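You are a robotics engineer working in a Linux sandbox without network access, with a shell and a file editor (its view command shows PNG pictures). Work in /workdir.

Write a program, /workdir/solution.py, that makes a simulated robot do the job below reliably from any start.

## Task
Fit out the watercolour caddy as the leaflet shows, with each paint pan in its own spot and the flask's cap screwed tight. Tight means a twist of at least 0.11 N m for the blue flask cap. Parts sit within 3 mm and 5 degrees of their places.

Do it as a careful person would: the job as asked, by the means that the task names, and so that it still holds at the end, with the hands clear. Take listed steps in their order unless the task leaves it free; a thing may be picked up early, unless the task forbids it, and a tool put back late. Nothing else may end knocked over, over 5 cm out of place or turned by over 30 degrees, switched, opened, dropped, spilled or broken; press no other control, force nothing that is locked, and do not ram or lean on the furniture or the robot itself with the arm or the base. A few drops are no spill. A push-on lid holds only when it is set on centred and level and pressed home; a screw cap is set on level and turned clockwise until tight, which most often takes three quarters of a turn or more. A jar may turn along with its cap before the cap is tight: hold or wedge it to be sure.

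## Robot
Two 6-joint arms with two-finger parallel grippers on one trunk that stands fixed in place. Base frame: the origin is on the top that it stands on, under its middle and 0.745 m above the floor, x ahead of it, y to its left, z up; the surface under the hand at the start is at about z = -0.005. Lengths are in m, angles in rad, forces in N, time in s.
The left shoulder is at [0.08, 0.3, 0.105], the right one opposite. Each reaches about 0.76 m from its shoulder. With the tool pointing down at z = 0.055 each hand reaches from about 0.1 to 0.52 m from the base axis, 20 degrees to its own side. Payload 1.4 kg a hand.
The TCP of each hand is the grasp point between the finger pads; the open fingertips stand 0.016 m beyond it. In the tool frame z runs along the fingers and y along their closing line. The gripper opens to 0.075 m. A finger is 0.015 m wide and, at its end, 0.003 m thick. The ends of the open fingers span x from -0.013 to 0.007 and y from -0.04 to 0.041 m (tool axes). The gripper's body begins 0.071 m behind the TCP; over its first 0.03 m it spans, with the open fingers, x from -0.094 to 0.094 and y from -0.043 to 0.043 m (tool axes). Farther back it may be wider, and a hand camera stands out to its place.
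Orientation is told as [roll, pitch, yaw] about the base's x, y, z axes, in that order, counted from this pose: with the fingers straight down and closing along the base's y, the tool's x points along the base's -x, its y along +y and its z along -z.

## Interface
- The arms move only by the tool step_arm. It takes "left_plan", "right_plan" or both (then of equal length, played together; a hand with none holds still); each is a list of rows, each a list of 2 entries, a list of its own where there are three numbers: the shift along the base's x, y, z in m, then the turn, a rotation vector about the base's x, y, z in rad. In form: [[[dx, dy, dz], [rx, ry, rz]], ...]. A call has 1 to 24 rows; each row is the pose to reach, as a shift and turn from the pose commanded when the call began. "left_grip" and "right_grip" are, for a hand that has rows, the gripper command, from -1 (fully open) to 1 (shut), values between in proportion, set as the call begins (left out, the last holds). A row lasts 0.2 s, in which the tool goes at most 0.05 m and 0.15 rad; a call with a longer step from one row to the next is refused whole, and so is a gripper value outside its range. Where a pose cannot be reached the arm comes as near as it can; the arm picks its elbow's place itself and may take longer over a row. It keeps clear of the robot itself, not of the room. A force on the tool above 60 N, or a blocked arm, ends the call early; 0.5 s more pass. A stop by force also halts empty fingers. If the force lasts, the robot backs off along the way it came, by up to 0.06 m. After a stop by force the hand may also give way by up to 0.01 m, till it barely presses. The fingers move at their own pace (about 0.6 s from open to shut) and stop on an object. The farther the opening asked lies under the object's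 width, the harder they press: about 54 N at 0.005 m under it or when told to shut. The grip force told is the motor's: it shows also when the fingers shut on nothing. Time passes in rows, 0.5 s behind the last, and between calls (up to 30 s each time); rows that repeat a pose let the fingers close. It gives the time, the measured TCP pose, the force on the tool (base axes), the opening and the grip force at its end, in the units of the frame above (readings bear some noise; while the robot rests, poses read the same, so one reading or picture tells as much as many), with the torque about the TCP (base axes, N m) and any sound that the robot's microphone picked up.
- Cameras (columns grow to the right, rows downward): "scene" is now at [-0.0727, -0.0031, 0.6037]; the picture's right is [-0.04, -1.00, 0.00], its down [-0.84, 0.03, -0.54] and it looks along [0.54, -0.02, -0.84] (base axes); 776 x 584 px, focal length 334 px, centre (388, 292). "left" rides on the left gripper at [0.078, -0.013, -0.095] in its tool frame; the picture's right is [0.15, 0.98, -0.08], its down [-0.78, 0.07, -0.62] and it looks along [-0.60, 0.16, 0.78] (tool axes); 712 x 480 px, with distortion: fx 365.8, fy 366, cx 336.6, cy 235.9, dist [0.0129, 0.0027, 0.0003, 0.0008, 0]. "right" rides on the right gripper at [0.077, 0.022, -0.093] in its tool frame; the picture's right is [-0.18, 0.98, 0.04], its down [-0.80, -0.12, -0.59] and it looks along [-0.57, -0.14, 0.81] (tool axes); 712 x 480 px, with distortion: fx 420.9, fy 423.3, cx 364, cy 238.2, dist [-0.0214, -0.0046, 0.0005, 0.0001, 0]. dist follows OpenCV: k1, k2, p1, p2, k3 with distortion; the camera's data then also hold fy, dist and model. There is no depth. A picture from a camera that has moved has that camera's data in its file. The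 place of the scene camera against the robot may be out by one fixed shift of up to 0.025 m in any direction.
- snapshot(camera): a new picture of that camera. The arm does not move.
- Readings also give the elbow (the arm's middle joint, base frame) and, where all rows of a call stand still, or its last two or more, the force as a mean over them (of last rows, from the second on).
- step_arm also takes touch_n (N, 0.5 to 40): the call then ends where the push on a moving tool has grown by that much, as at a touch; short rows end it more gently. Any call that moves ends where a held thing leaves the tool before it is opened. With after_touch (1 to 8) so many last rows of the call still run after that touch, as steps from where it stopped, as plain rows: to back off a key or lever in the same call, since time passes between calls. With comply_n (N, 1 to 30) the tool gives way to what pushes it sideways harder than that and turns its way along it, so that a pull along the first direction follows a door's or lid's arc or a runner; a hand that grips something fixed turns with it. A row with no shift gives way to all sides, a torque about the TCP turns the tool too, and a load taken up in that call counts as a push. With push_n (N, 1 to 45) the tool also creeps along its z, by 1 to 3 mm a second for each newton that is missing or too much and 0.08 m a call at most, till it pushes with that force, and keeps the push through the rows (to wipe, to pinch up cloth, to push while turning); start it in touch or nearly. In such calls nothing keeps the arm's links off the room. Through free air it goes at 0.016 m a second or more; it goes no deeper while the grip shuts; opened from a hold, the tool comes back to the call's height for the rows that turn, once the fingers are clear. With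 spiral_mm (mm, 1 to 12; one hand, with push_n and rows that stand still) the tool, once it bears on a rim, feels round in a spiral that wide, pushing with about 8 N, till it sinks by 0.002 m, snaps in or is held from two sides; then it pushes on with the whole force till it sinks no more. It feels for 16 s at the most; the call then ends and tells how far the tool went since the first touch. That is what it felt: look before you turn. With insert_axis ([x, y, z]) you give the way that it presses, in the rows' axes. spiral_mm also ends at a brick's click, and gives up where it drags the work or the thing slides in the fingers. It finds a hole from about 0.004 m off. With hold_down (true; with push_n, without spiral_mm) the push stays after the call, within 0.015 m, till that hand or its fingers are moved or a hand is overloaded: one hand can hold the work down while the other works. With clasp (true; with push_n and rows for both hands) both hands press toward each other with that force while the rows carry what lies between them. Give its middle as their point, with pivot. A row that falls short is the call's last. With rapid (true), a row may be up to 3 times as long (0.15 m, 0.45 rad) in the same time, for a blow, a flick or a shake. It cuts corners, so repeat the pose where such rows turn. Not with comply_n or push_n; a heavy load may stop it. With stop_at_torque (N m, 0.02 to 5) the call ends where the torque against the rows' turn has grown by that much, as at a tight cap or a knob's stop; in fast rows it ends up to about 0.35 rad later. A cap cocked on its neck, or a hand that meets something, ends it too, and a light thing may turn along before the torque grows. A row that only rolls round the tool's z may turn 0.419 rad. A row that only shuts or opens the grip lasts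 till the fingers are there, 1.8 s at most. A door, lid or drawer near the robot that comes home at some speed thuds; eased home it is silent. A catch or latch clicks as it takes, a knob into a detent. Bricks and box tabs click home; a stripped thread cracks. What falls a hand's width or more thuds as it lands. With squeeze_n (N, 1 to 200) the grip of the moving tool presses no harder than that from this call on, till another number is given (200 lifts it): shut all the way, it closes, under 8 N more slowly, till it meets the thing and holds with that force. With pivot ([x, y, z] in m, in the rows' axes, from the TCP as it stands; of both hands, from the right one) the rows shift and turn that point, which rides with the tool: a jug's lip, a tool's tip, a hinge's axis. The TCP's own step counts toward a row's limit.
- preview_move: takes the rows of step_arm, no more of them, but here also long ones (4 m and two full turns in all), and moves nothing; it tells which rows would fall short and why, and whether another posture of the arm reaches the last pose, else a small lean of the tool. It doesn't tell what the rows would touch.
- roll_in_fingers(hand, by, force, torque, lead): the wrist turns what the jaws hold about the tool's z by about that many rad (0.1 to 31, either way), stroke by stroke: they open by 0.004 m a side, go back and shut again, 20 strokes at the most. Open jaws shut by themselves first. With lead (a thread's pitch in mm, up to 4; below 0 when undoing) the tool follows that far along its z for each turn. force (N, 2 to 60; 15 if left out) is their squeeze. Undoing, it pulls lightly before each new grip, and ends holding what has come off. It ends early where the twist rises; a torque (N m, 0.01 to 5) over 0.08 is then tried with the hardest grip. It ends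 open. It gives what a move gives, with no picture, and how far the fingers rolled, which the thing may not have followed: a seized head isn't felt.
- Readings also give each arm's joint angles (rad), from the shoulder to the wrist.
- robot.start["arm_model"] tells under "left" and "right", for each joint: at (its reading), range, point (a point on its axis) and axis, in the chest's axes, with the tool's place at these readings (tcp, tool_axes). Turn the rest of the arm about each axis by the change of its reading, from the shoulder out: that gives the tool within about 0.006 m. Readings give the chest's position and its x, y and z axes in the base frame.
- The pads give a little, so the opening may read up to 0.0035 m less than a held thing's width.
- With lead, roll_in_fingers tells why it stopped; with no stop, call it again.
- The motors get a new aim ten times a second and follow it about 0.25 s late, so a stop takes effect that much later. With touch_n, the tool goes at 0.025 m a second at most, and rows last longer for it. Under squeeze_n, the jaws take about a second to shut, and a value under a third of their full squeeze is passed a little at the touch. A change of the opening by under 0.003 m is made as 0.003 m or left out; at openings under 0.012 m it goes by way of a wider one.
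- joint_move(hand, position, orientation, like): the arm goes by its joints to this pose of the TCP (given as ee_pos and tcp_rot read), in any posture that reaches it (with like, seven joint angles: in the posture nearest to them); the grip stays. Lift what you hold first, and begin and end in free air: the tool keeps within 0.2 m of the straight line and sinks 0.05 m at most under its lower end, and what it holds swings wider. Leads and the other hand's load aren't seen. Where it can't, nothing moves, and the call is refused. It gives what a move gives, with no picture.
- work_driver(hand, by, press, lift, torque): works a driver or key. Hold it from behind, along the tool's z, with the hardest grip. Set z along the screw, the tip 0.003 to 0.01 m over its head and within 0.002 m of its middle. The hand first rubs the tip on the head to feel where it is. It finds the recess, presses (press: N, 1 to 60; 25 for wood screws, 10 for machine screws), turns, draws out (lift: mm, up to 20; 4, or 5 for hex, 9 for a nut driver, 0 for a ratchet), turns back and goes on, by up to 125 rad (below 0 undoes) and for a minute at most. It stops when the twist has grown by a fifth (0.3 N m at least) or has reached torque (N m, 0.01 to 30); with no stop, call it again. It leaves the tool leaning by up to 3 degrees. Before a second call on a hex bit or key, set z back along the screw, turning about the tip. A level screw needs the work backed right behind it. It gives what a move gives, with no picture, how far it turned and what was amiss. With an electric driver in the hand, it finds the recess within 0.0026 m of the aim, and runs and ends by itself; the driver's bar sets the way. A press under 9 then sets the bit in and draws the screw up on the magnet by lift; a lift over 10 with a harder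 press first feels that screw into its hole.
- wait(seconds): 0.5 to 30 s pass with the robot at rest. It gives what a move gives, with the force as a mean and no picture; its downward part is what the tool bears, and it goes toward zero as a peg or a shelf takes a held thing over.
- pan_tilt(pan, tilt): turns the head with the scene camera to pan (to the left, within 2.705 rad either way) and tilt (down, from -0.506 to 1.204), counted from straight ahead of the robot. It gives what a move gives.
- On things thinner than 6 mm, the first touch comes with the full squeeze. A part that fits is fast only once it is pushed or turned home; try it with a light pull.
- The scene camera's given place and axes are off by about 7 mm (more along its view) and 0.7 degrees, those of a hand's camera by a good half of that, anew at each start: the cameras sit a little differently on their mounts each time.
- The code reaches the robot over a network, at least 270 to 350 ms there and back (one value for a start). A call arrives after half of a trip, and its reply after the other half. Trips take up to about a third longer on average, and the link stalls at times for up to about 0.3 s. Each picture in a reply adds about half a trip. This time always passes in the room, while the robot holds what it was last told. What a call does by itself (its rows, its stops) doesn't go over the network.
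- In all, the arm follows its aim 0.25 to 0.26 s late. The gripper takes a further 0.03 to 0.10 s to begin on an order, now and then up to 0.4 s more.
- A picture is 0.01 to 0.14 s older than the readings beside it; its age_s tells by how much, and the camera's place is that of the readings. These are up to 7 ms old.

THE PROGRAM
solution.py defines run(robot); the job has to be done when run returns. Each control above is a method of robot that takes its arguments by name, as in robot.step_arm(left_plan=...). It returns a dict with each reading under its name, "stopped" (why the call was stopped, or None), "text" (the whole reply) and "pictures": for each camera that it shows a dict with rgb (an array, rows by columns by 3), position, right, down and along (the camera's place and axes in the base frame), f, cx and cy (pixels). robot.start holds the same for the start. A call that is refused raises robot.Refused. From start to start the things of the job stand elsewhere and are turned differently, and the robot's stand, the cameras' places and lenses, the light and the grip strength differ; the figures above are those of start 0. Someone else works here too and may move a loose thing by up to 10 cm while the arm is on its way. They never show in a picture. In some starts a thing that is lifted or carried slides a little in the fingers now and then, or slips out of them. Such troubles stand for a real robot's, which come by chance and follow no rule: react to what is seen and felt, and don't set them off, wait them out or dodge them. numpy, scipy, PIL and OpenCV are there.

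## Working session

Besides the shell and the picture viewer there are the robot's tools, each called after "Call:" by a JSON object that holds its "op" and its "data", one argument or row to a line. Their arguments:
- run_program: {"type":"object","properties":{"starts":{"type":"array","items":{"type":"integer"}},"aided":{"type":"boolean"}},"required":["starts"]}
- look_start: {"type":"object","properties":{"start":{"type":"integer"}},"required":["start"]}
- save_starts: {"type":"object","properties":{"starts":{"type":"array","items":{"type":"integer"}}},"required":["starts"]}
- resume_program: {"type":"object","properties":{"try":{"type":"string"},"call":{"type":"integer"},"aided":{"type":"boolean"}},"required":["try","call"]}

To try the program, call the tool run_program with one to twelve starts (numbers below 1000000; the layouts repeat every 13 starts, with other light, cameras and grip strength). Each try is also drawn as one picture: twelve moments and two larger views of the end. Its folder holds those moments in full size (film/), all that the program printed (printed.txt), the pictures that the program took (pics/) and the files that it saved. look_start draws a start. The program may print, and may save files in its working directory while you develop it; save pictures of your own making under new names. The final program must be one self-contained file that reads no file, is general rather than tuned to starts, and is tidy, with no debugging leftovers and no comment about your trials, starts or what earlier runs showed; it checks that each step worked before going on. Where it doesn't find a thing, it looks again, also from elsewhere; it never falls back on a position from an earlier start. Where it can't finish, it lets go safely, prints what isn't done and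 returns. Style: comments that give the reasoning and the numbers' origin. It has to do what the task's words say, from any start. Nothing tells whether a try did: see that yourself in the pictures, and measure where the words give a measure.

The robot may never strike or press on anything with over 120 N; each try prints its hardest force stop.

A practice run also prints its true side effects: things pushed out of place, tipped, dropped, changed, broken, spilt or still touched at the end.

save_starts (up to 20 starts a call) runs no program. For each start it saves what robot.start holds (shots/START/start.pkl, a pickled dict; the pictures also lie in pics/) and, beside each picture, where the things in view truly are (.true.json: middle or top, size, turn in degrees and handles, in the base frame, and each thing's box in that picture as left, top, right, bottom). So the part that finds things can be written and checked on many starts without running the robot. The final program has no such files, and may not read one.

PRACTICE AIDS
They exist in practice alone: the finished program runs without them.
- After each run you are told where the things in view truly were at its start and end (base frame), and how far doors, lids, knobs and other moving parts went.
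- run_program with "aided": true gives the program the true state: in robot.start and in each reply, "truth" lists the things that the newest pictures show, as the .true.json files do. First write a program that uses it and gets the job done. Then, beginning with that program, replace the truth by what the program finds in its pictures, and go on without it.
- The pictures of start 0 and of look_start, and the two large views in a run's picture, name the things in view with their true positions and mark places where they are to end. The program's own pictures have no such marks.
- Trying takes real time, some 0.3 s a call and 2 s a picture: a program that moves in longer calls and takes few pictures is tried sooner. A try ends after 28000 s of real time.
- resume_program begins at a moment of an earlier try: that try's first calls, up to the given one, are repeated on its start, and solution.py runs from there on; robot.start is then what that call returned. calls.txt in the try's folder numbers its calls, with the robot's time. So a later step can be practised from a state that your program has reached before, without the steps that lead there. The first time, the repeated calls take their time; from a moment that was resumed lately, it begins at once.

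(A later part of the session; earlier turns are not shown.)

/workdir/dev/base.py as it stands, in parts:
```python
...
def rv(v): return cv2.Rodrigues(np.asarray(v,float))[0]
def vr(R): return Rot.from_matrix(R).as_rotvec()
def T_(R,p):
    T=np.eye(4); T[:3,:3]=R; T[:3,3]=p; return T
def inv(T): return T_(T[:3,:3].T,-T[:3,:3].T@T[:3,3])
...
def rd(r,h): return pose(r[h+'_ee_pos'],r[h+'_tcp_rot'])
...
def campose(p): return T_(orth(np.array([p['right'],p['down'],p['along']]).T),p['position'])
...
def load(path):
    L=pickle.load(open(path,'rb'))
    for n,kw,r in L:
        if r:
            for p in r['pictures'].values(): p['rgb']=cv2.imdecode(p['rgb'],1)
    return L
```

View /workdir/v/a.jpg

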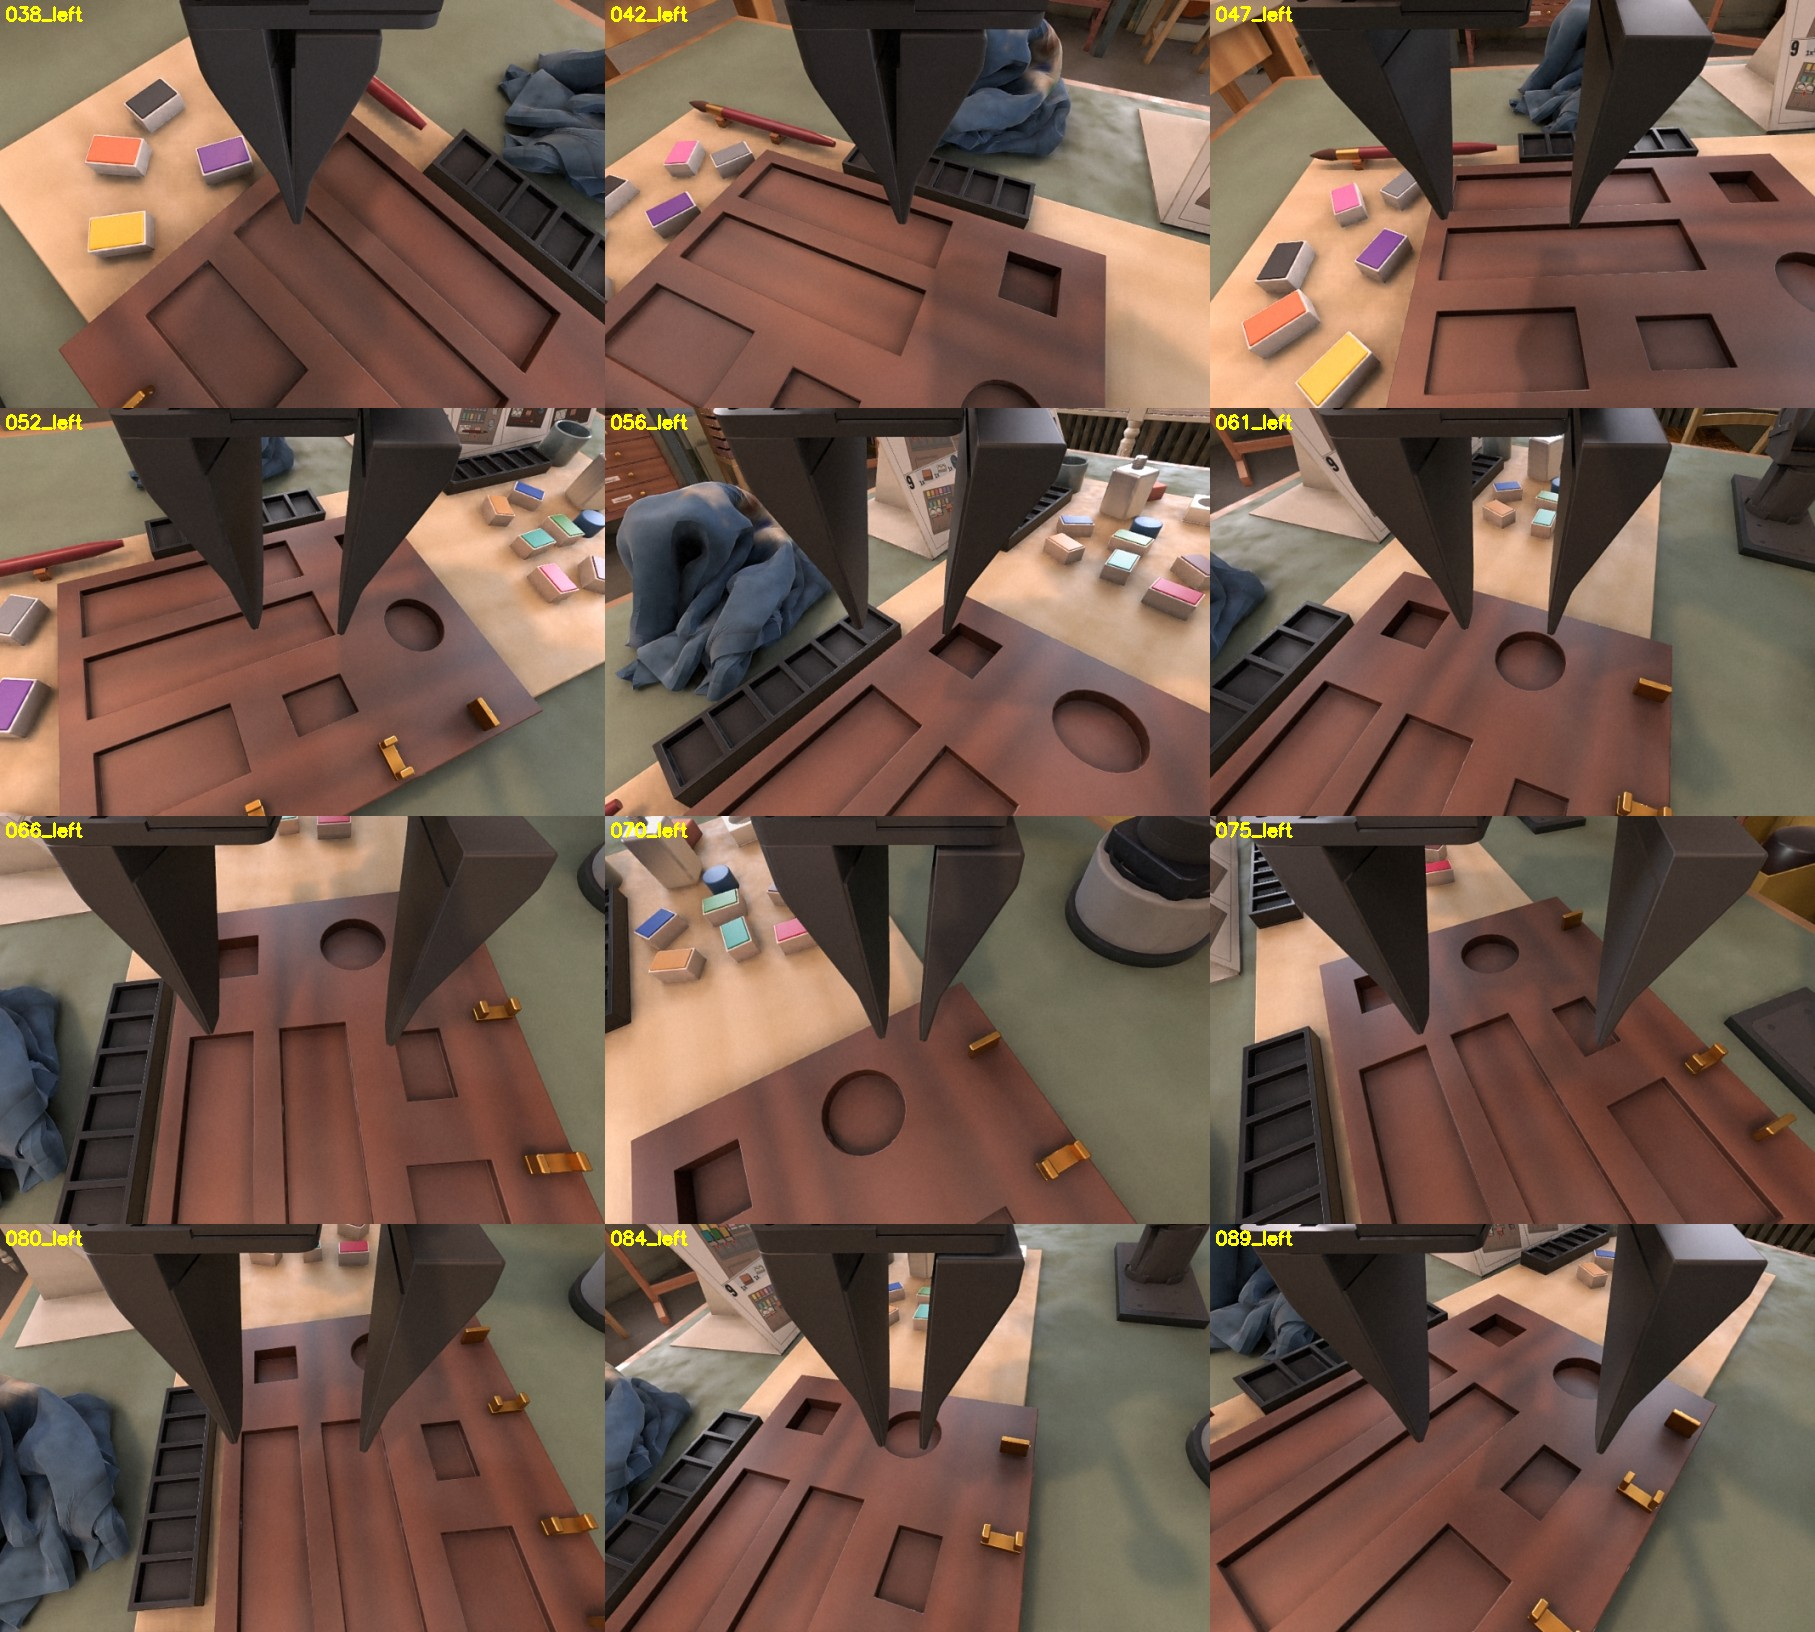

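View /workdir/v/b.jpg

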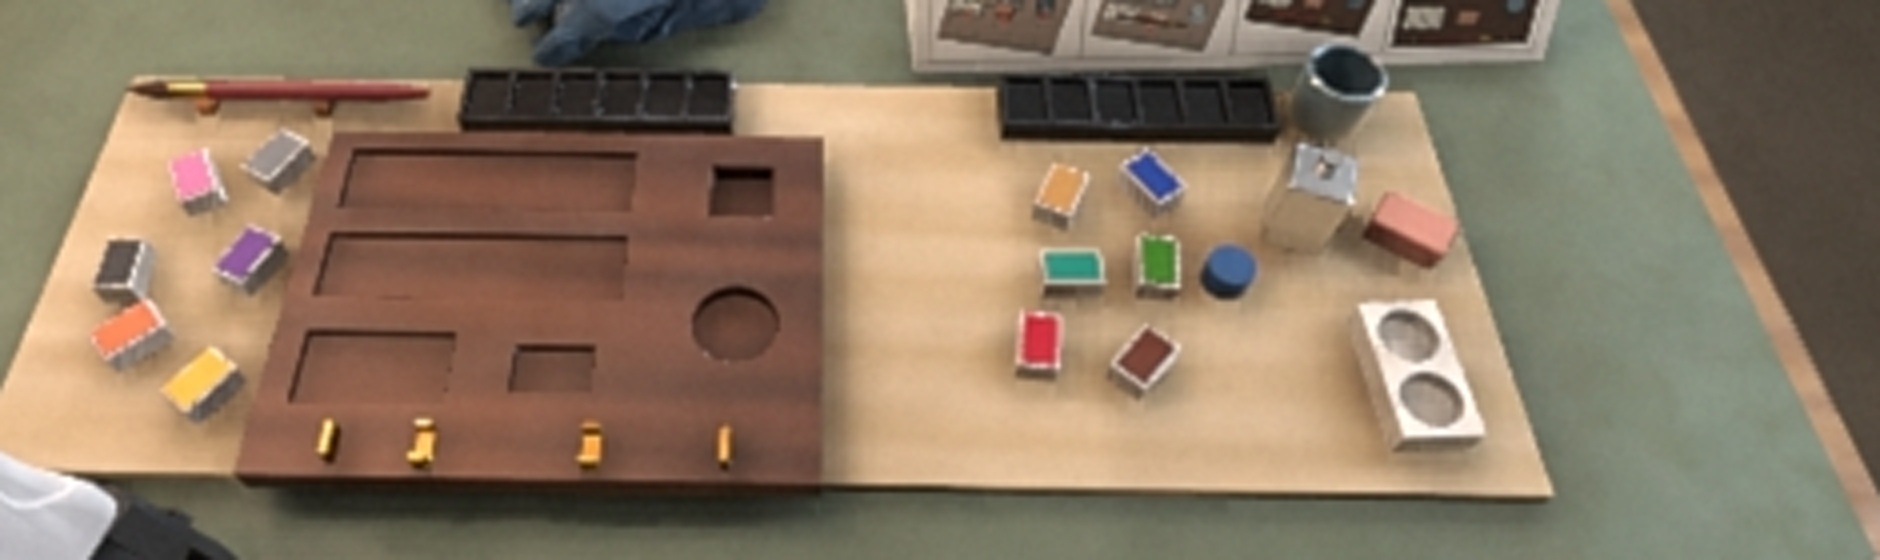

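```bash
cd /workdir; cat > dev/t1.py <<'EOF'
import sys; sys.path.insert(0,'dev')
from base import *
src=np.float32([(335,133),(823,138),(822,483),(238,472)])
dst=np.float32([(105,140),(105,-140),(-105,-140),(-105,140)])
H=cv2.getPerspectiveTransform(src,dst)
f=lambda *p: cv2.perspectiveTransform(np.float32([p]),H)[0].round(1).tolist()
print('rackA',f((350,150),(637,153),(633,213),(335,207)))
print('rackB',f((326,232),(629,236),(624,300),(311,296)))
print('dish',f((305,330),(456,333),(447,404),(286,402)))
print('eraser',f((512,345),(596,345),(592,392),(506,391)))
print('flask',f((711,166),(775,167),(774,216),(708,215)))
print('cup',f((692,323),(780,323),(736,285),(736,362)))
print('brass',f((326,446),(422,448),(590,450),(724,452)))
L=load('runs/005_start23/log.pkl')
tr=L[0][2]['truth']; print(type(tr))
S=[r for n,k,r in L if n=='snapshot']
print(S[0].keys(),S[0]['pictures']['scene'].keys())
for t in S[0]['truth']: print(t)
EOF
python3 dev/t1.py | cut -c1-220; python3 - <<'EOF'
import cv2,numpy as np
P='/workdir/runs/005_start23/pics/'
def crop(n,x,y,w,h,k):
    im=cv2.imread(P+n+'.png')[::-1,::-1][y:y+h,x:x+w]
    im=(255*(im/255.)**0.7).astype(np.uint8)
    return cv2.resize(im,None,fx=k,fy=k,interpolation=cv2.INTER_CUBIC)
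cv2.imwrite('/workdir/v/a.jpg',np.vstack([np.hstack([crop('052_left',410,310,200,150,4),crop('070_left',400,240,200,150,4)]),np.hstack([crop('056_left',40,300,200,150,4),crop('014_right',200,290,200,150,4)]),np.hstack([crop('017_right',330,290,200,150,4),crop('012_right',230,260,200,150,4)])]))
EOF
```

```text
rackA [[92.69999694824219, 128.60000610351562], [92.69999694824219, -35.099998474121094], [51.0, -36.599998474121094], [52.599998474121094, 128.1999969482422]]
rackB [[35.79999923706055, 129.39999389648438], [35.70000076293945, -35.70000076293945], [-4.900000095367432, -36.79999923706055], [-5.199999809265137, 128.0]]
dish [[-25.799999237060547, 126.30000305175781], [-26.200000762939453, 47.79999923706055], [-66.80000305175781, 45.400001525878906], [-67.19999694824219, 126.0]]
eraser [[-32.79999923706055, 17.899999618530273], [-32.0, -25.0], [-58.79999923706055, -25.799999237060547], [-59.099998474121094, 17.200000762939453]]
flask [[84.0, -77.4000015258789], [83.80000305175781, -113.30000305175781], [50.099998474121094, -113.5], [50.20000076293945, -77.5999984741211]]
cup [[-18.200000762939453, -73.0999984741211], [-17.399999618530273, -118.19999694824219], [5.300000190734863, -94.69999694824219], [-40.599998474121094, -96.5999984741211]]
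brass [[-90.5999984741211, 100.5999984741211], [-90.69999694824219, 53.5], [-90.19999694824219, -28.200000762939453], [-90.0, -92.9000015258789]]
<class 'list'>
dict_keys(['stopped', 'text', 'taken', 'truth', 'pictures']) dict_keys(['position', 'right', 'down', 'along', 'f', 'cx', 'cy', 'age_s', 'rgb'])
{'name': 'walnut watercolour caddy', 'centre': [0.275, 0.174, 0.02], 'size': [0.302, 0.226, 0.037], 'yaw': -86.0, 'tilt': 0, 'foot_top_z': [0.001, 0.038]}
{'name': 'black pan rack', 'centre': [0.425, 0.176, 0.01], 'size': [0.172, 0.043, 0.017], 'yaw': 94.0, 'tilt': 0, 'foot_top_z': [0.001, 0.019]}
{'name': 'black pan rack', 'centre': [0.448, -0.163, 0.01], 'size': [0.172, 0.043, 0.017], 'yaw': -86.0, 'tilt': 0, 'foot_top_z': [0.001, 0.019]}
{'name': 'yellow paint pan', 'centre': [0.206, 0.356, 0.01], 'size': [0.023, 0.034, 0.017], 'yaw': 58.0, 'tilt': 0, 'foot_top_z': [0.001, 0.019]}
{'name': 'orange paint pan', 'centre': [0.233, 0.408, 0.01], 'size': [0.023, 0.034, 0.017], 'yaw': 46.0, 'tilt': 0, 'foot_top_z': [0.001, 0.019]}
{'name': 'red paint pan', 'centre': [0.27, -0.098, 0.01], 'size': [0.023, 0.034, 0.017], 'yaw': -93.0, 'tilt': 0, 'foot_top_z': [0.001, 0.019]}
{'name': 'pink paint pan', 'centre': [0.341, 0.409, 0.01], 'size': [0.023, 0.034, 0.017], 'yaw': 122.0, 'tilt': 0, 'foot_top_z': [0.001, 0.019]}
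{'name': 'purple paint pan', 'centre': [0.288, 0.358, 0.01], 'size': [0.023, 0.034, 0.017], 'yaw': 70.0, 'tilt': 0, 'foot_top_z': [0.001, 0.019]}
{'name': 'blue paint pan', 'centre': [0.389, -0.169, 0.01], 'size': [0.023, 0.034, 0.017], 'yaw': 128.0, 'tilt': 0, 'foot_top_z': [0.001, 0.019]}
{'name': 'teal paint pan', 'centre': [0.32, -0.118, 0.01], 'size': [0.023, 0.034, 0.017], 'yaw': -175.0, 'tilt': 0, 'foot_top_z': [0.001, 0.019]}
{'name': 'green paint pan', 'centre': [0.328, -0.167, 0.01], 'size': [0.023, 0.034, 0.017], 'yaw': -92.0, 'tilt': 0, 'foot_top_z': [0.001, 0.019]}
{'name': 'beige paint pan', 'centre': [0.375, -0.114, 0.01], 'size': [0.023, 0.034, 0.017], 'yaw': 69.0, 'tilt': 0, 'foot_top_z': [0.001, 0.019]}
{'name': 'brown paint pan', 'centre': [0.265, -0.155, 0.01], 'size': [0.023, 0.034, 0.017], 'yaw': -128.0, 'tilt': 0, 'foot_top_z': [0.001, 0.019]}
{'name': 'grey paint pan', 'centre': [0.361, 0.365, 0.01], 'size': [0.023, 0.034, 0.017], 'yaw': 63.0, 'tilt': 0, 'foot_top_z': [0.001, 0.019]}
{'name': 'black paint pan', 'centre': [0.276, 0.429, 0.01], 'size': [0.023, 0.034, 0.017], 'yaw': 97.0, 'tilt': 0, 'foot_top_z': [0.001, 0.019]}
{'name': 'square water flask', 'centre': [0.369, -0.253, 0.036], 'size': [0.037, 0.037, 0.069], 'yaw': 74.0, 'tilt': 0, 'foot_top_z': [0.001, 0.07]}
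```

View /workdir/v/a.jpg

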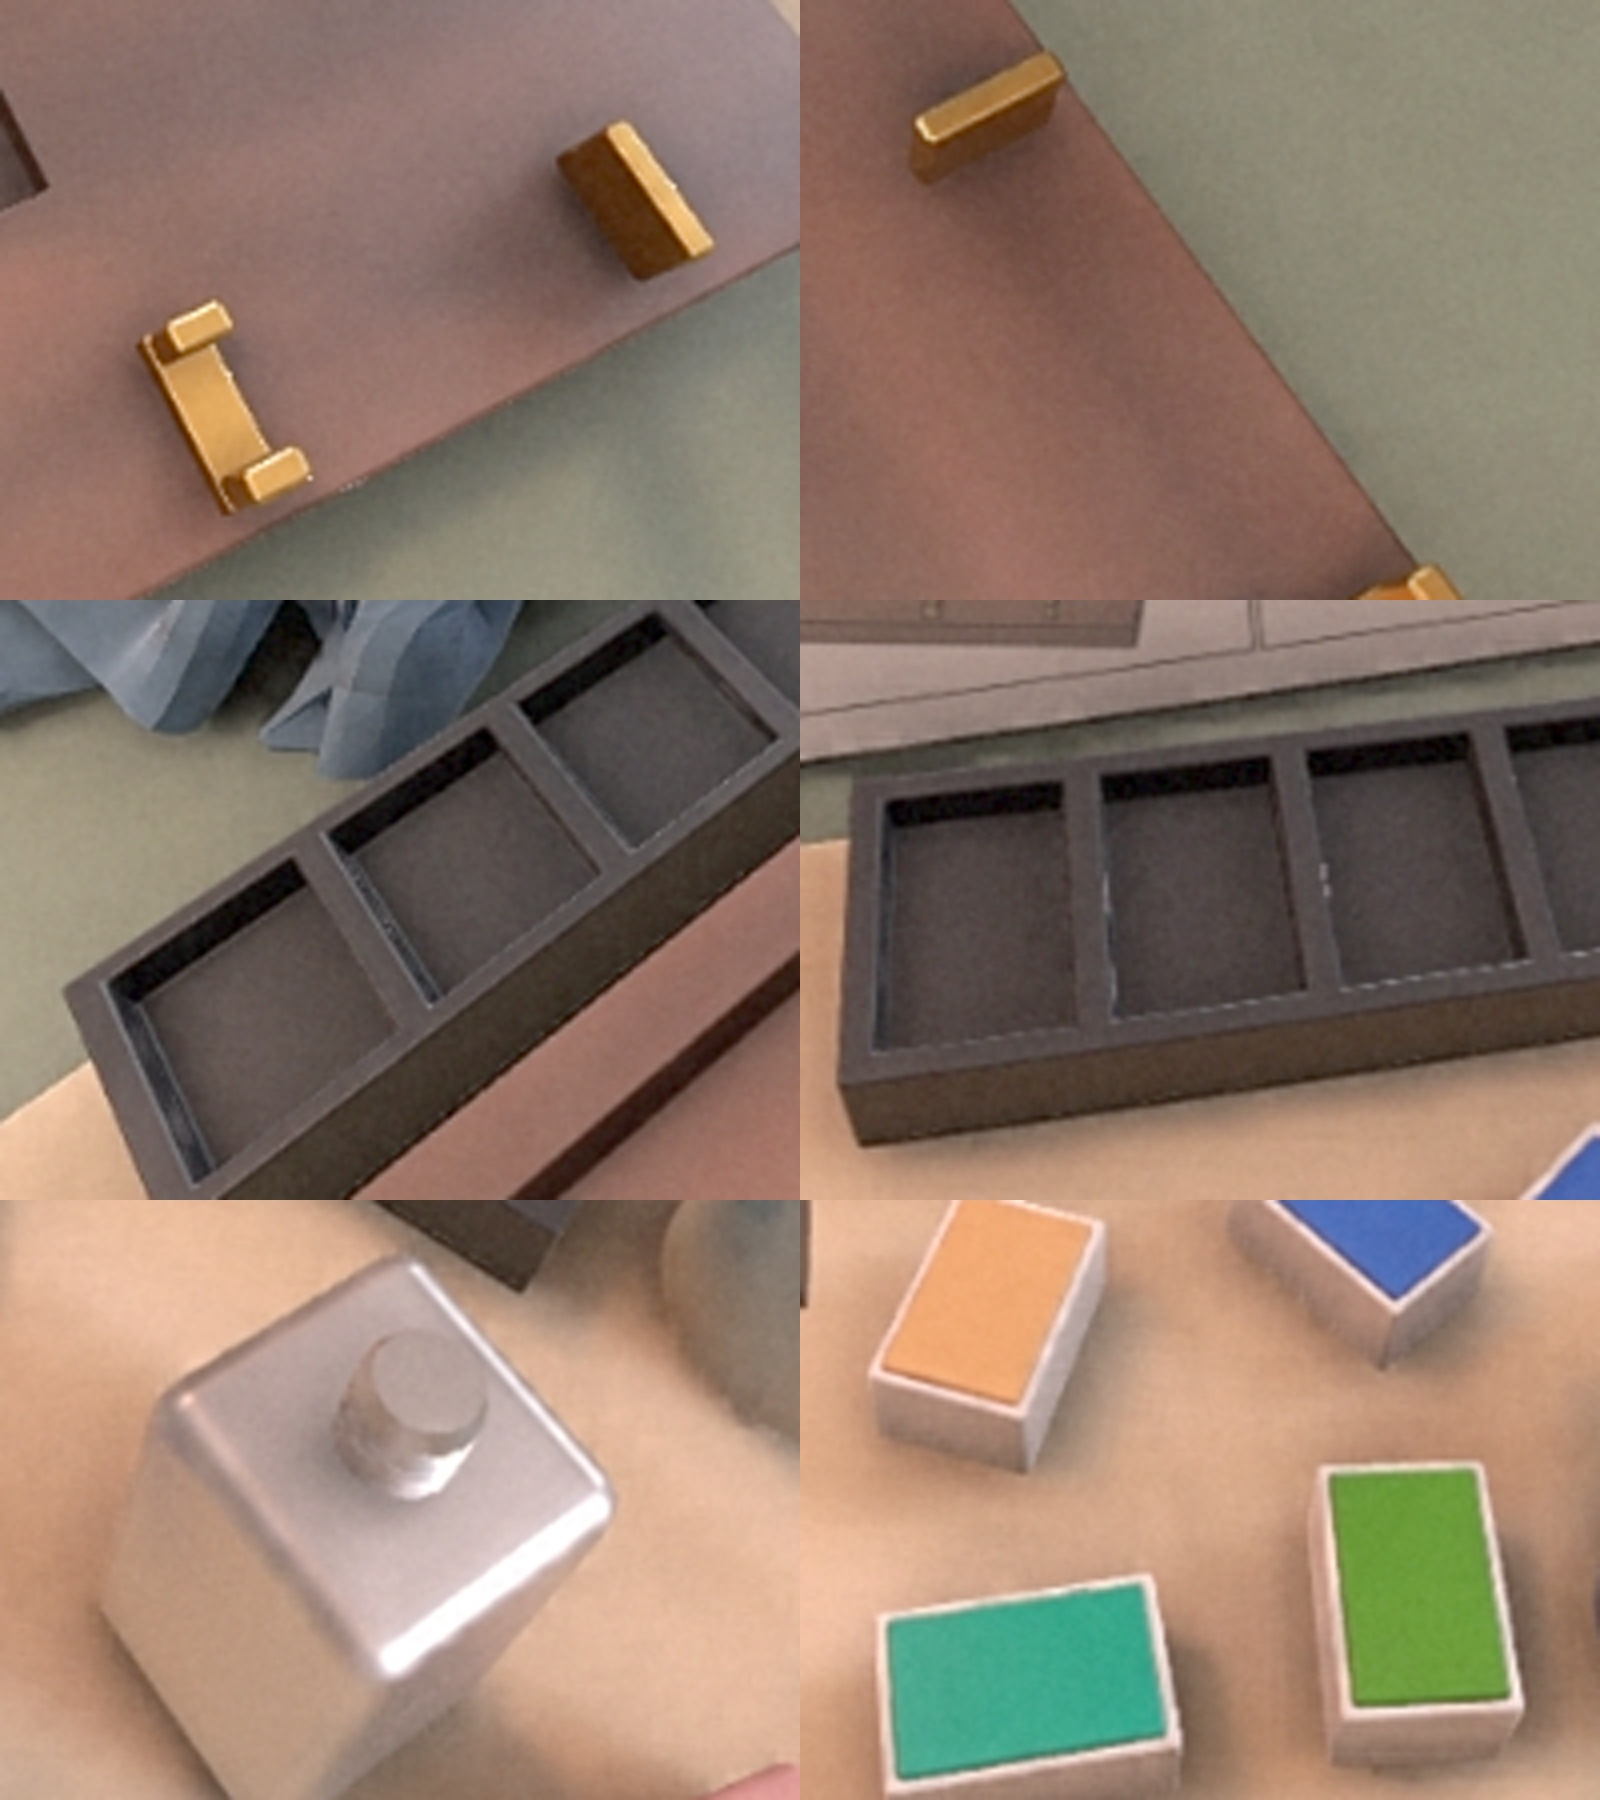

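```bash
cd /workdir; python3 - <<'EOF'
import cv2,numpy as np
def crop(f,x,y,w,h,k):
    im=cv2.imread(f)[::-1,::-1][y:y+h,x:x+w]
    im=(255*np.clip(im/255.*2,0,1)**0.6).astype(np.uint8)
    return cv2.resize(im,None,fx=k,fy=k,interpolation=cv2.INTER_CUBIC)
a=crop('runs/003_start3/pics/018_left.png',50,0,600,340,2.6)
b=np.hstack([crop('runs/005_start23/pics/038_left.png',220,0,260,290,3),crop('runs/005_start23/pics/084_left.png',220,0,260,290,3)])
cv2.imwrite('v/a.jpg',np.vstack([a,b]))
EOF
```

```text
(no output)
```

View /workdir/v/a.jpg

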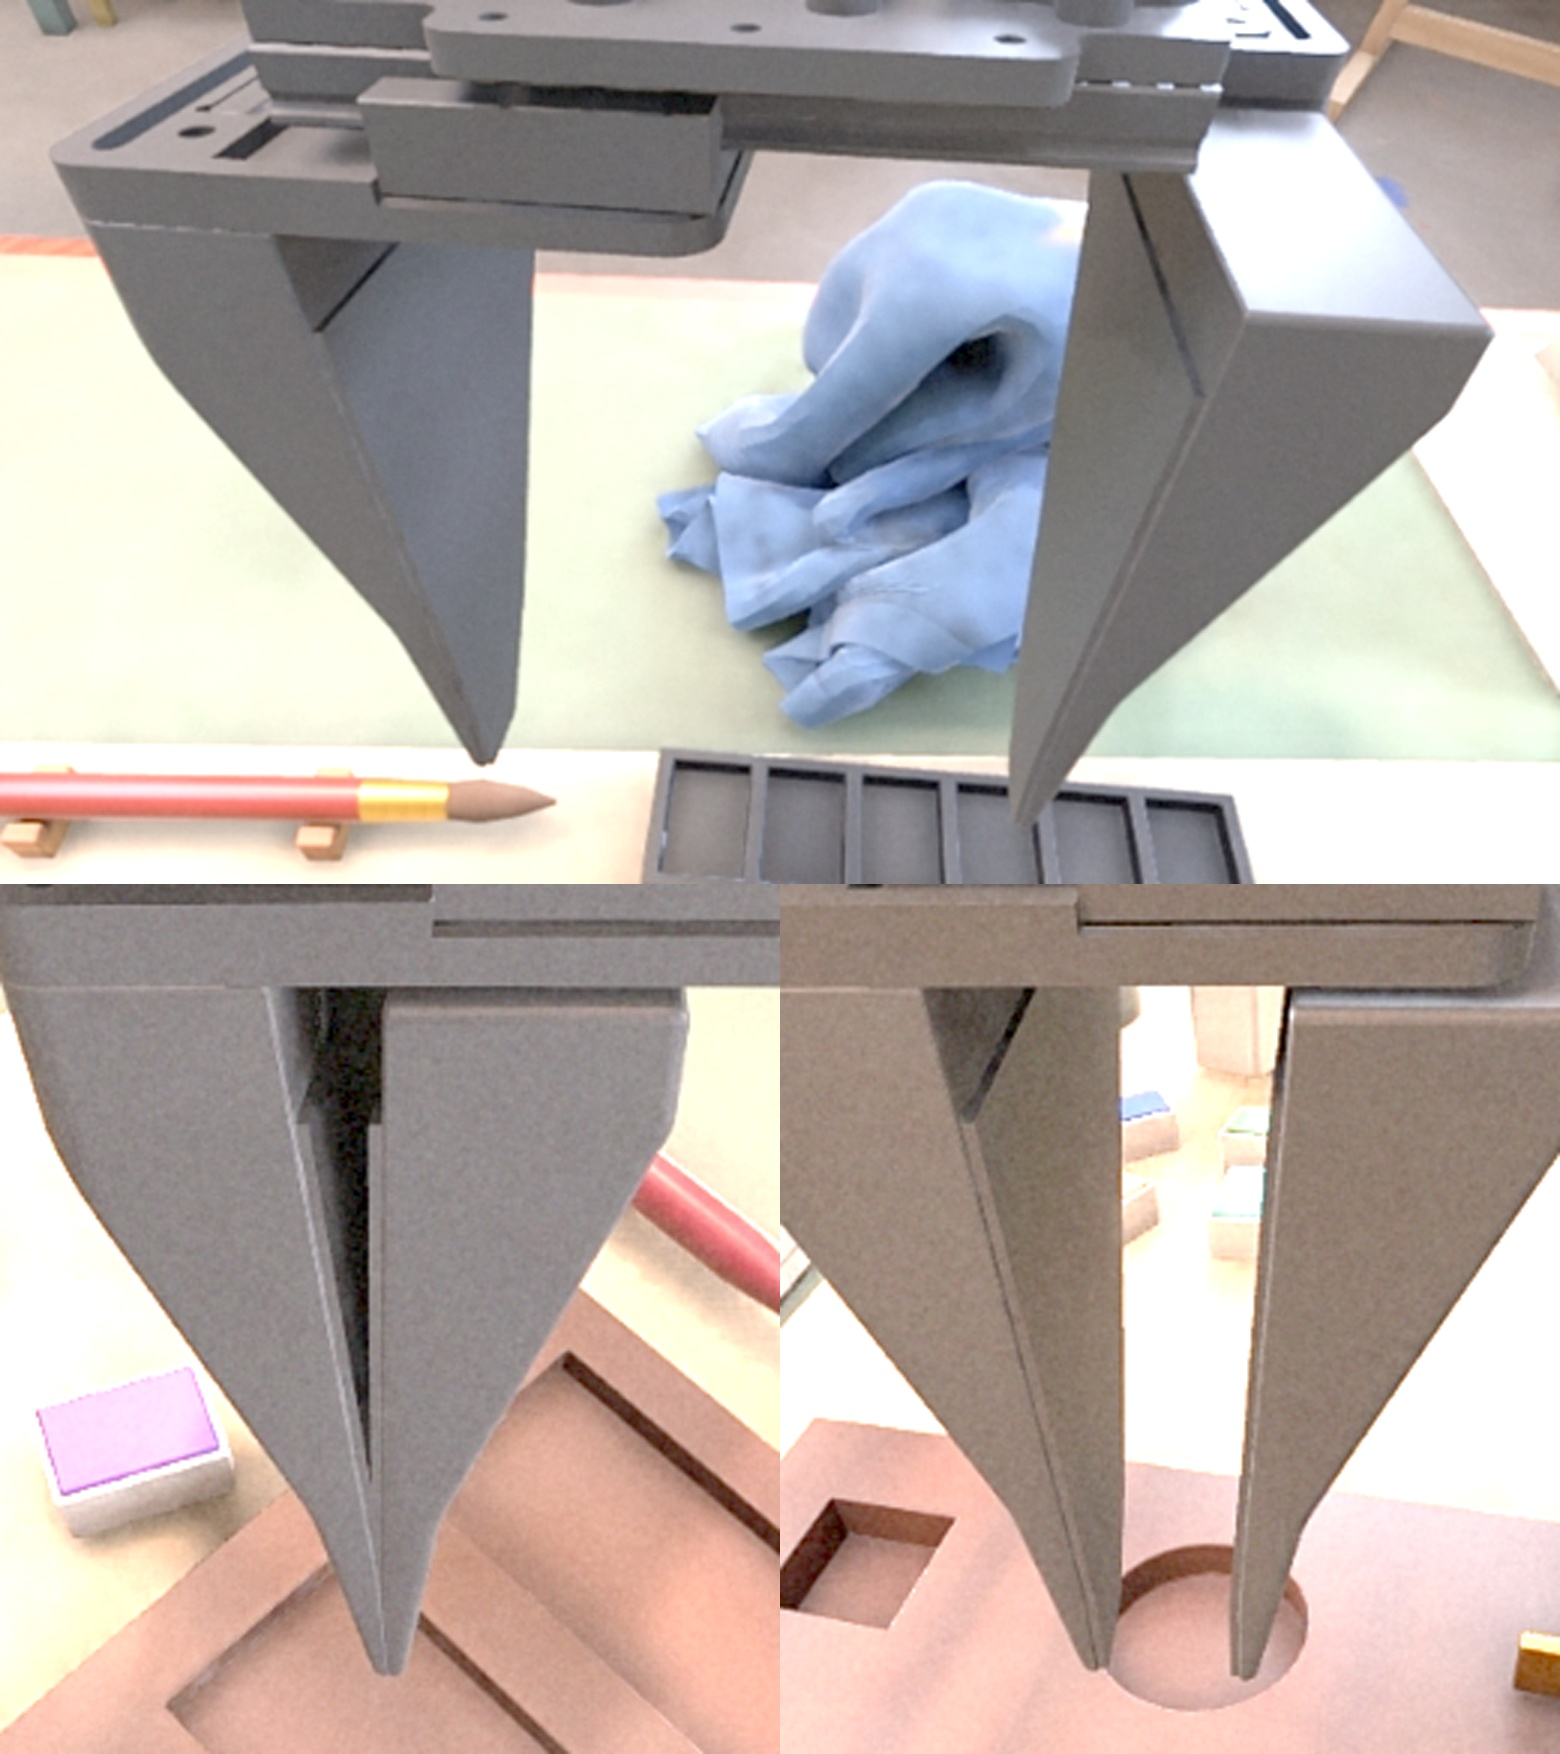

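```bash
cd /workdir; cat > dev/vis0.py <<'EOF'
import sys; sys.path.insert(0,'/workdir/dev')
from base import *
def app(T,P): return P@T[:3,:3].T+T[:3,3]
def twist(x): return T_(rv(x[3:]),x[:3])
def untwist(T): return np.r_[T[:3,3],vr(T[:3,:3])]
class View:
    def __init__(s,pic):
        s.rgb=np.asarray(pic['rgb']); s.img=cv2.GaussianBlur(s.rgb.astype(np.float32),(0,0),0.6)
        s.f=np.array([pic['f'],pic.get('fy',pic['f'])]); s.c=np.array([pic['cx'],pic['cy']]); s.dist=np.array(pic.get('dist',np.zeros(5)),float)
        s.T=campose(pic); s.h,s.w=s.rgb.shape[:2]; s.mask=np.ones((s.h,s.w),np.uint8); s.mask[:4]=0;s.mask[-4:]=0;s.mask[:,:4]=0;s.mask[:,-4:]=0
    def project(s,P):
        z=np.maximum(P[...,2],1e-3); x=np.clip(P[...,0]/z,-2,2); y=np.clip(P[...,1]/z,-2,2); k1,k2,p1,p2,k3=s.dist
        r2=np.minimum(x*x+y*y,2.0); g=1+r2*(k1+r2*(k2+r2*k3))
        return np.stack([x*g+2*p1*x*y+p2*(r2+2*x*x),y*g+p1*(r2+2*y*y)+2*p2*x*y],-1)*s.f+s.c
    def rays(s,uv):
        K=np.array([[s.f[0],0,s.c[0]],[0,s.f[1],s.c[1]],[0,0,1]])
        xy=cv2.undistortPoints(np.asarray(uv,float).reshape(-1,1,2),K,s.dist).reshape(-1,2); return np.c_[xy,np.ones(len(xy))]
    def ok(s,uv):
        u=np.clip(np.rint(uv[...,0]),0,s.w-1).astype(int); v=np.clip(np.rint(uv[...,1]),0,s.h-1).astype(int); return s.mask[v,u]>0
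    def field(s,sig):
        L=np.log(cv2.GaussianBlur(s.img,(0,0),0.8)+25); gx=cv2.Sobel(L,-1,1,0)/8; gy=cv2.Sobel(L,-1,0,1)/8
        a=(gx*gx).sum(2);b=(gy*gy).sum(2);c=(gx*gy).sum(2); n=a+b+0.03**2
        F=np.dstack([(a-b)/n,2*c/n])*s.mask[...,None]
        return cv2.GaussianBlur(F,(0,0),sig)
# edges: rows of [P(3), D(3), n1(3), n2(3), side(3)] ; side = direction to the darker side, or 0
def seg(a,b,n1,n2,dark=(0,0,0),step=0.004,n=None):
    a=np.array(a,float);b=np.array(b,float);L=np.linalg.norm(b-a); n=n or max(1,int(round(L/step)))
    t=(np.arange(n)+.5)/n
    return np.c_[a+t[:,None]*(b-a),np.tile(np.r_[(b-a)/L,n1,n2,dark],(n,1))]
UP=np.array([0,0,1.])
def rect(x0,x1,y0,y1,z,hole,step=0.004,ns=None):
    C=[(x0,y0),(x1,y0),(x1,y1),(x0,y1)]; N=np.array([(0,-1,0),(1,0,0),(0,1,0),(-1,0,0)],float)
    return np.vstack([seg((*C[i],z),(*C[(i+1)%4],z),UP,UP if hole else N[i],-N[i]*hole,step,ns and ns[i%2]) for i in range(4)])
def circle(x,y,z,r,hole,n=32):
    a=(np.arange(n)+.5)*2*np.pi/n; N=np.c_[np.cos(a),np.sin(a),0*a]
    return np.c_[N*r+[x,y,z],np.cross(UP,N),np.tile(UP,(n,1)),np.tile(UP,(n,1)) if hole else N,-N*hole]
def lay(v,E,T):
    P=app(T,E[:,:3]); R=T[:3,:3]; uv=v.project(P); t=v.project(P+1e-4*E[:,3:6]@R.T)-uv
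    t/=np.linalg.norm(t,axis=1)[:,None]+1e-12; n=np.c_[-t[:,1],t[:,0]]
    dk=E[:,12:15]@R.T; pol=np.abs(dk).sum(1)>0
    flip=((v.project(P+1e-4*dk)-uv)*n).sum(1)<0; n[flip&pol]*=-1
    vis=(((E[:,6:9]@R.T)*P).sum(1)<0)|(((E[:,9:12]@R.T)*P).sum(1)<0)
    return P,uv,t,n,pol,vis&v.ok(uv)&(P[:,2]>0.02)
def measure(v,uv,t,n,pol,reach):
    m=int(np.ceil(reach))+2; d=np.arange(-m,m+1); k=np.array([-3,-1.5,0,1.5,3])
    G=(uv[:,None,None]+k[None,:,None,None]*t[:,None,None]+d[None,None,:,None]*n[:,None,None]).astype(np.float32).reshape(-1,len(d),2)
    pr=cv2.remap(v.img,G,None,cv2.INTER_LINEAR,borderMode=cv2.BORDER_REPLICATE).reshape(len(uv),len(k),len(d),3).mean(1)
    g=(pr[:,2:]-pr[:,:-2])/(pr.mean((1,2))[:,None,None]+25); d=d[1:-1]
    r=np.where(pol[:,None],-g.mean(2),np.sqrt((g*g).mean(2)))
    pk=(r[:,1:-1]>=r[:,:-2])&(r[:,1:-1]>r[:,2:])&(r[:,1:-1]>0)
    sc=pk*np.sqrt(np.maximum(r[:,1:-1],0))*np.exp(-0.5*(d[1:-1]/reach*1.3)**2)
    i=sc.argmax(1)+1; j=np.arange(len(uv)); a,b,c=r[j,i-1],r[j,i],r[j,i+1]
    off=d[i]+0.5*(a-c)/np.minimum(a-2*b+c,-1e-9)
    st=np.where(sc.max(1)>0,b,0); return np.where(st>0,off,0),st
def fit(v,E,T,prior=None,reaches=(8,5,3,2,2),full=False):
    T0=T.copy(); L0=np.diag(1/np.array([.02]*3+[.1]*3)**2) if prior is None else prior
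    for reach in reaches:
        P,uv,t,n,pol,vis=lay(v,E,T); idx=np.where(vis)[0]
        if len(idx)<6: return T,0,np.zeros((6,6))
        P,uv,t,n,pol=P[idx],uv[idx],t[idx],n[idx],pol[idx]
        off,st=measure(v,uv,t,n,pol,reach); tgt=uv+off[:,None]*n; w0=st**2/(st**2+0.04**2)
        for it in range(3):
            P=app(T,E[idx,:3]); res=((tgt-v.project(P))*n).sum(1)
            nf=n*v.f; gP=np.c_[nf/P[:,2:],-(nf*P[:,:2]).sum(1)/P[:,2]**2]@T[:3,:3]
            Jm=np.c_[gP,np.cross(E[idx,:3],gP)]
            w=w0/(1+(res/(0.3*reach))**2)
            Hs=(Jm.T*w)@Jm; x=np.linalg.solve(Hs+L0,(Jm.T*w)@res-L0@untwist(inv(T0)@T)); T=T@twist(x)
    q=(w0*(np.abs(res)<1.0)).mean()
    if full: return T,q,Hs,dict(idx=idx,tgt=tgt,n=n,w=w,res=res,w0=w0)
    return T,q,Hs
def coarse(v,E,T,ang=0.14,top=3):
    P,uv,t,n,pol,vis=lay(v,E,T); F=v.field(3.0)
    inn=(np.abs(uv-v.c)<[v.w*.65,v.h*.65]).all(1)&(P[:,2]>.02); k=np.where(inn)[0]; k=k[::max(1,len(k)//250)]
    a=np.arange(-ang,ang+1e-6,0.011); out=[]
    for rz in np.arange(-0.1,0.101,0.025):
        th=2*(np.arctan2(n[k,1],n[k,0])+rz); dn=np.c_[np.cos(th),np.sin(th)]
        W=np.array([(x,y,0) for x in a for y in a]); Rs=Rot.from_rotvec(W).as_matrix()@rv([0,0,rz])
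        U=v.project(np.einsum('kij,nj->kni',Rs,P[k])).astype(np.float32)
        sc=(cv2.remap(F,U,None,cv2.INTER_NEAREST)*dn).sum((1,2)); i=sc.argmax(); out.append((sc[i],T_(Rs[i],0)@T))
    out.sort(key=lambda o:-o[0]); return [o[1] for o in out[:top]]
def draw(v,items,k=1):
    im=cv2.resize(v.rgb[:,:,::-1],None,fx=k,fy=k,interpolation=cv2.INTER_CUBIC).copy()
    for E,T,col in items:
        P,uv,t,n,pol,vis=lay(v,E,T)
        for p in uv[vis]: cv2.circle(im,tuple(((p+.5)*k*16-8).astype(int)),16,col,-1,cv2.LINE_AA,4)
    return im
def shots(path):
    L=load(path+'/log.pkl'); out=[]; last=L[0][2]
    for n,kw,r in L:
        if n=='step_arm': last=r
        if n=='snapshot': out.append((kw['camera'],r['pictures'][kw['camera']],last,r.get('truth')))
    return L[0][2],out
EOF
cat > dev/t2.py <<'EOF'
from vis0 import *
s=pickle.load(open('shots/3/start.pkl','rb'))
L=load('runs/004_start3/log.pkl')
import json
pic=json.load(open('runs/003_start3/pics/018_left.json')); pic['rgb']=cv2.imread('runs/003_start3/pics/018_left.png')
v=View(pic); M=inv(rd(s,'left'))@campose(s['pictures']['left'])
def ray(x,y):
    u=np.array([711-(50+x/2.6-.3),479-(y/2.6-.3)]); return M[:3,:3]@v.rays(u)[0]
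o=M[:3,3]; print(o)
for nm,a,b in [('tip',(485,762),(1022,822)),('knee',(397,632),(1118,703)),('sh',(155,368),(1452,410)),('top',(90,222),(1493,330)),('farknee',(515,715),(1010,775)),('groove',(322,330),(1203,395)),('fartop',(535,255),(1090,180))]:
    d1=ray(*a); d2=ray(*b)*[1,-1,1]; o2=o*[1,-1,1]
    t=np.linalg.lstsq(np.c_[d1,-d2],o2-o,rcond=None)[0]
    print(nm,(o+t[0]*d1)*1e3,(o2+t[1]*d2)*1e3,' plane',(o+d1*(0.0375-o[1])/d1[1])*1e3,(o2+d2*(0.0375-o2[1])/d2[1])*1e3)
for nm,a in [('rail',(60,150)),('r2',(720,245)),('r3',(1200,170))]:
    d1=ray(*a); print(nm,(o+d1*(-0.071-o[2])/d1[2])*1e3)
for i in range(20):
    s=pickle.load(open(f'shots/{i}/start.pkl','rb'))
    print(*[np.r_[(inv(rd(s,h))@campose(s['pictures'][h]))[:3,3]*1e3,(inv(rd(s,h))@campose(s['pictures'][h]))[:3,2]].round(2) for h in ['left','right']])
EOF
PYTHONPATH=dev python3 dev/t2.py
```

```text
Traceback (most recent call last):
  File "/workdir/dev/t2.py", line 1, in <module>
    from vis0 import *
  File "/workdir/dev/vis0.py", line 2, in <module>
    from base import *
  File "/workdir/dev/base.py", line 1, in <module>
    import numpy as np, time, pickle, os, cv2
ModuleNotFoundError: No module named 'cv2'
```

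```bash
cd /workdir; echo $PYTHONPATH; python3 dev/t2.py
```

```text
[ 0.0815 -0.0104 -0.0941]
tip [12.6482 33.2503  5.6265] [12.4794 33.2524  5.509 ]  plane [ 5.9409 37.5    15.3404] [-0.3298 37.5    23.993 ]
knee [ 12.9362  38.4811 -17.2606] [ 12.6335  38.4892 -17.5359]  plane [ 14.3131  37.5    -18.8034] [ 15.0555  37.5    -20.2282]
sh [  9.7683  55.1567 -46.2931] [  7.8501  56.4846 -50.9931]  plane [ 29.0952  37.5    -59.1691] [ 38.1651  37.5    -68.7287]
top [  9.7877  54.5895 -59.7707] [ 10.1603  54.6212 -59.0519]  plane [ 28.6519  37.5    -68.7961] [ 37.7572  37.5    -72.6023]
farknee [ 3.4182 32.6182  7.4264] [ 3.9536 32.6398  7.829 ]  plane [-5.4483 37.5    18.9539] [-12.9662  37.5     30.0664]
groove [ 12.1416  35.7297 -52.9213] [ 12.0362  35.7318 -53.1012]  plane [  9.4783  37.5    -51.3407] [  7.1943  37.5    -50.2447]
fartop [ -1.7088  21.4059 -54.0324] [ -3.9275  26.4676 -62.6586]  plane [-43.8512  37.5    -33.7494] [-62.4596  37.5    -41.1301]
rail [ 23.7711  41.5942 -71.    ]
r2 [ 30.9149  -1.4941 -71.    ]
r3 [ 16.0867 -29.135  -71.    ]
[ 77.65 -11.72 -96.46  -0.6    0.16   0.78] [ 77.48  22.24 -91.81  -0.57  -0.14   0.81]
[ 84.11 -13.8  -97.2   -0.65   0.07   0.76] [ 82.6   12.29 -96.67  -0.69  -0.2    0.7 ]
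[ 77.19 -21.1  -97.27  -0.58   0.13   0.81] [ 81.85  20.77 -92.08  -0.63  -0.11   0.77]
[ 81.49 -10.37 -94.08  -0.7    0.08   0.71] [ 80.38  18.17 -91.25  -0.63  -0.07   0.78]
[ 85.49 -10.3  -96.55  -0.7    0.09   0.7 ] [ 81.21  21.67 -93.17  -0.71  -0.08   0.7 ]
[ 78.52 -19.99 -95.18  -0.61   0.11   0.78] [ 82.13  11.25 -92.41  -0.69  -0.17   0.7 ]
[ 77.85 -13.27 -93.59  -0.62   0.12   0.77] [ 84.88  17.63 -94.6   -0.66  -0.16   0.73]
[ 77.83 -18.54 -97.22  -0.57   0.16   0.81] [ 82.52  10.72 -94.39  -0.65  -0.16   0.75]
[ 79.99 -12.99 -96.35  -0.66   0.17   0.73] [ 79.74  22.31 -91.53  -0.68  -0.14   0.72]
[ 79.62 -13.43 -99.14  -0.6    0.12   0.79] [ 80.97  17.8  -95.44  -0.59  -0.16   0.79]
[ 76.19 -17.51 -95.44  -0.61   0.1    0.78] [ 80.6   14.72 -97.55  -0.61  -0.06   0.79]
[ 85.93 -17.42 -98.75  -0.67   0.14   0.73] [ 84.94  22.24 -96.99  -0.66  -0.09   0.74]
[ 77.78 -17.46 -96.86  -0.66   0.09   0.75] [ 82.55  12.07 -91.84  -0.67  -0.12   0.73]
[ 84.02 -12.39 -95.13  -0.69   0.12   0.72] [ 87.21  20.93 -95.98  -0.68  -0.08   0.72]
[ 87.22 -14.91 -98.47  -0.62   0.06   0.78] [ 83.98  20.06 -92.43  -0.62  -0.19   0.76]
[ 82.36 -17.85 -93.77  -0.63   0.12   0.77] [ 79.87  18.31 -92.94  -0.62  -0.16   0.77]
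[ 79.2  -17.77 -93.7   -0.59   0.14   0.79] [ 80.39  17.91 -94.66  -0.61  -0.1    0.78]
[ 82.7   -9.91 -97.6   -0.67   0.09   0.74] [ 81.91  14.27 -93.81  -0.66  -0.09   0.74]
[ 83.33 -18.81 -97.87  -0.58   0.08   0.81] [ 76.13  17.84 -93.1   -0.68  -0.14   0.72]
[ 75.79 -19.47 -95.05  -0.7    0.14   0.7 ] [ 80.46  22.33 -92.98  -0.65  -0.07   0.76]
```

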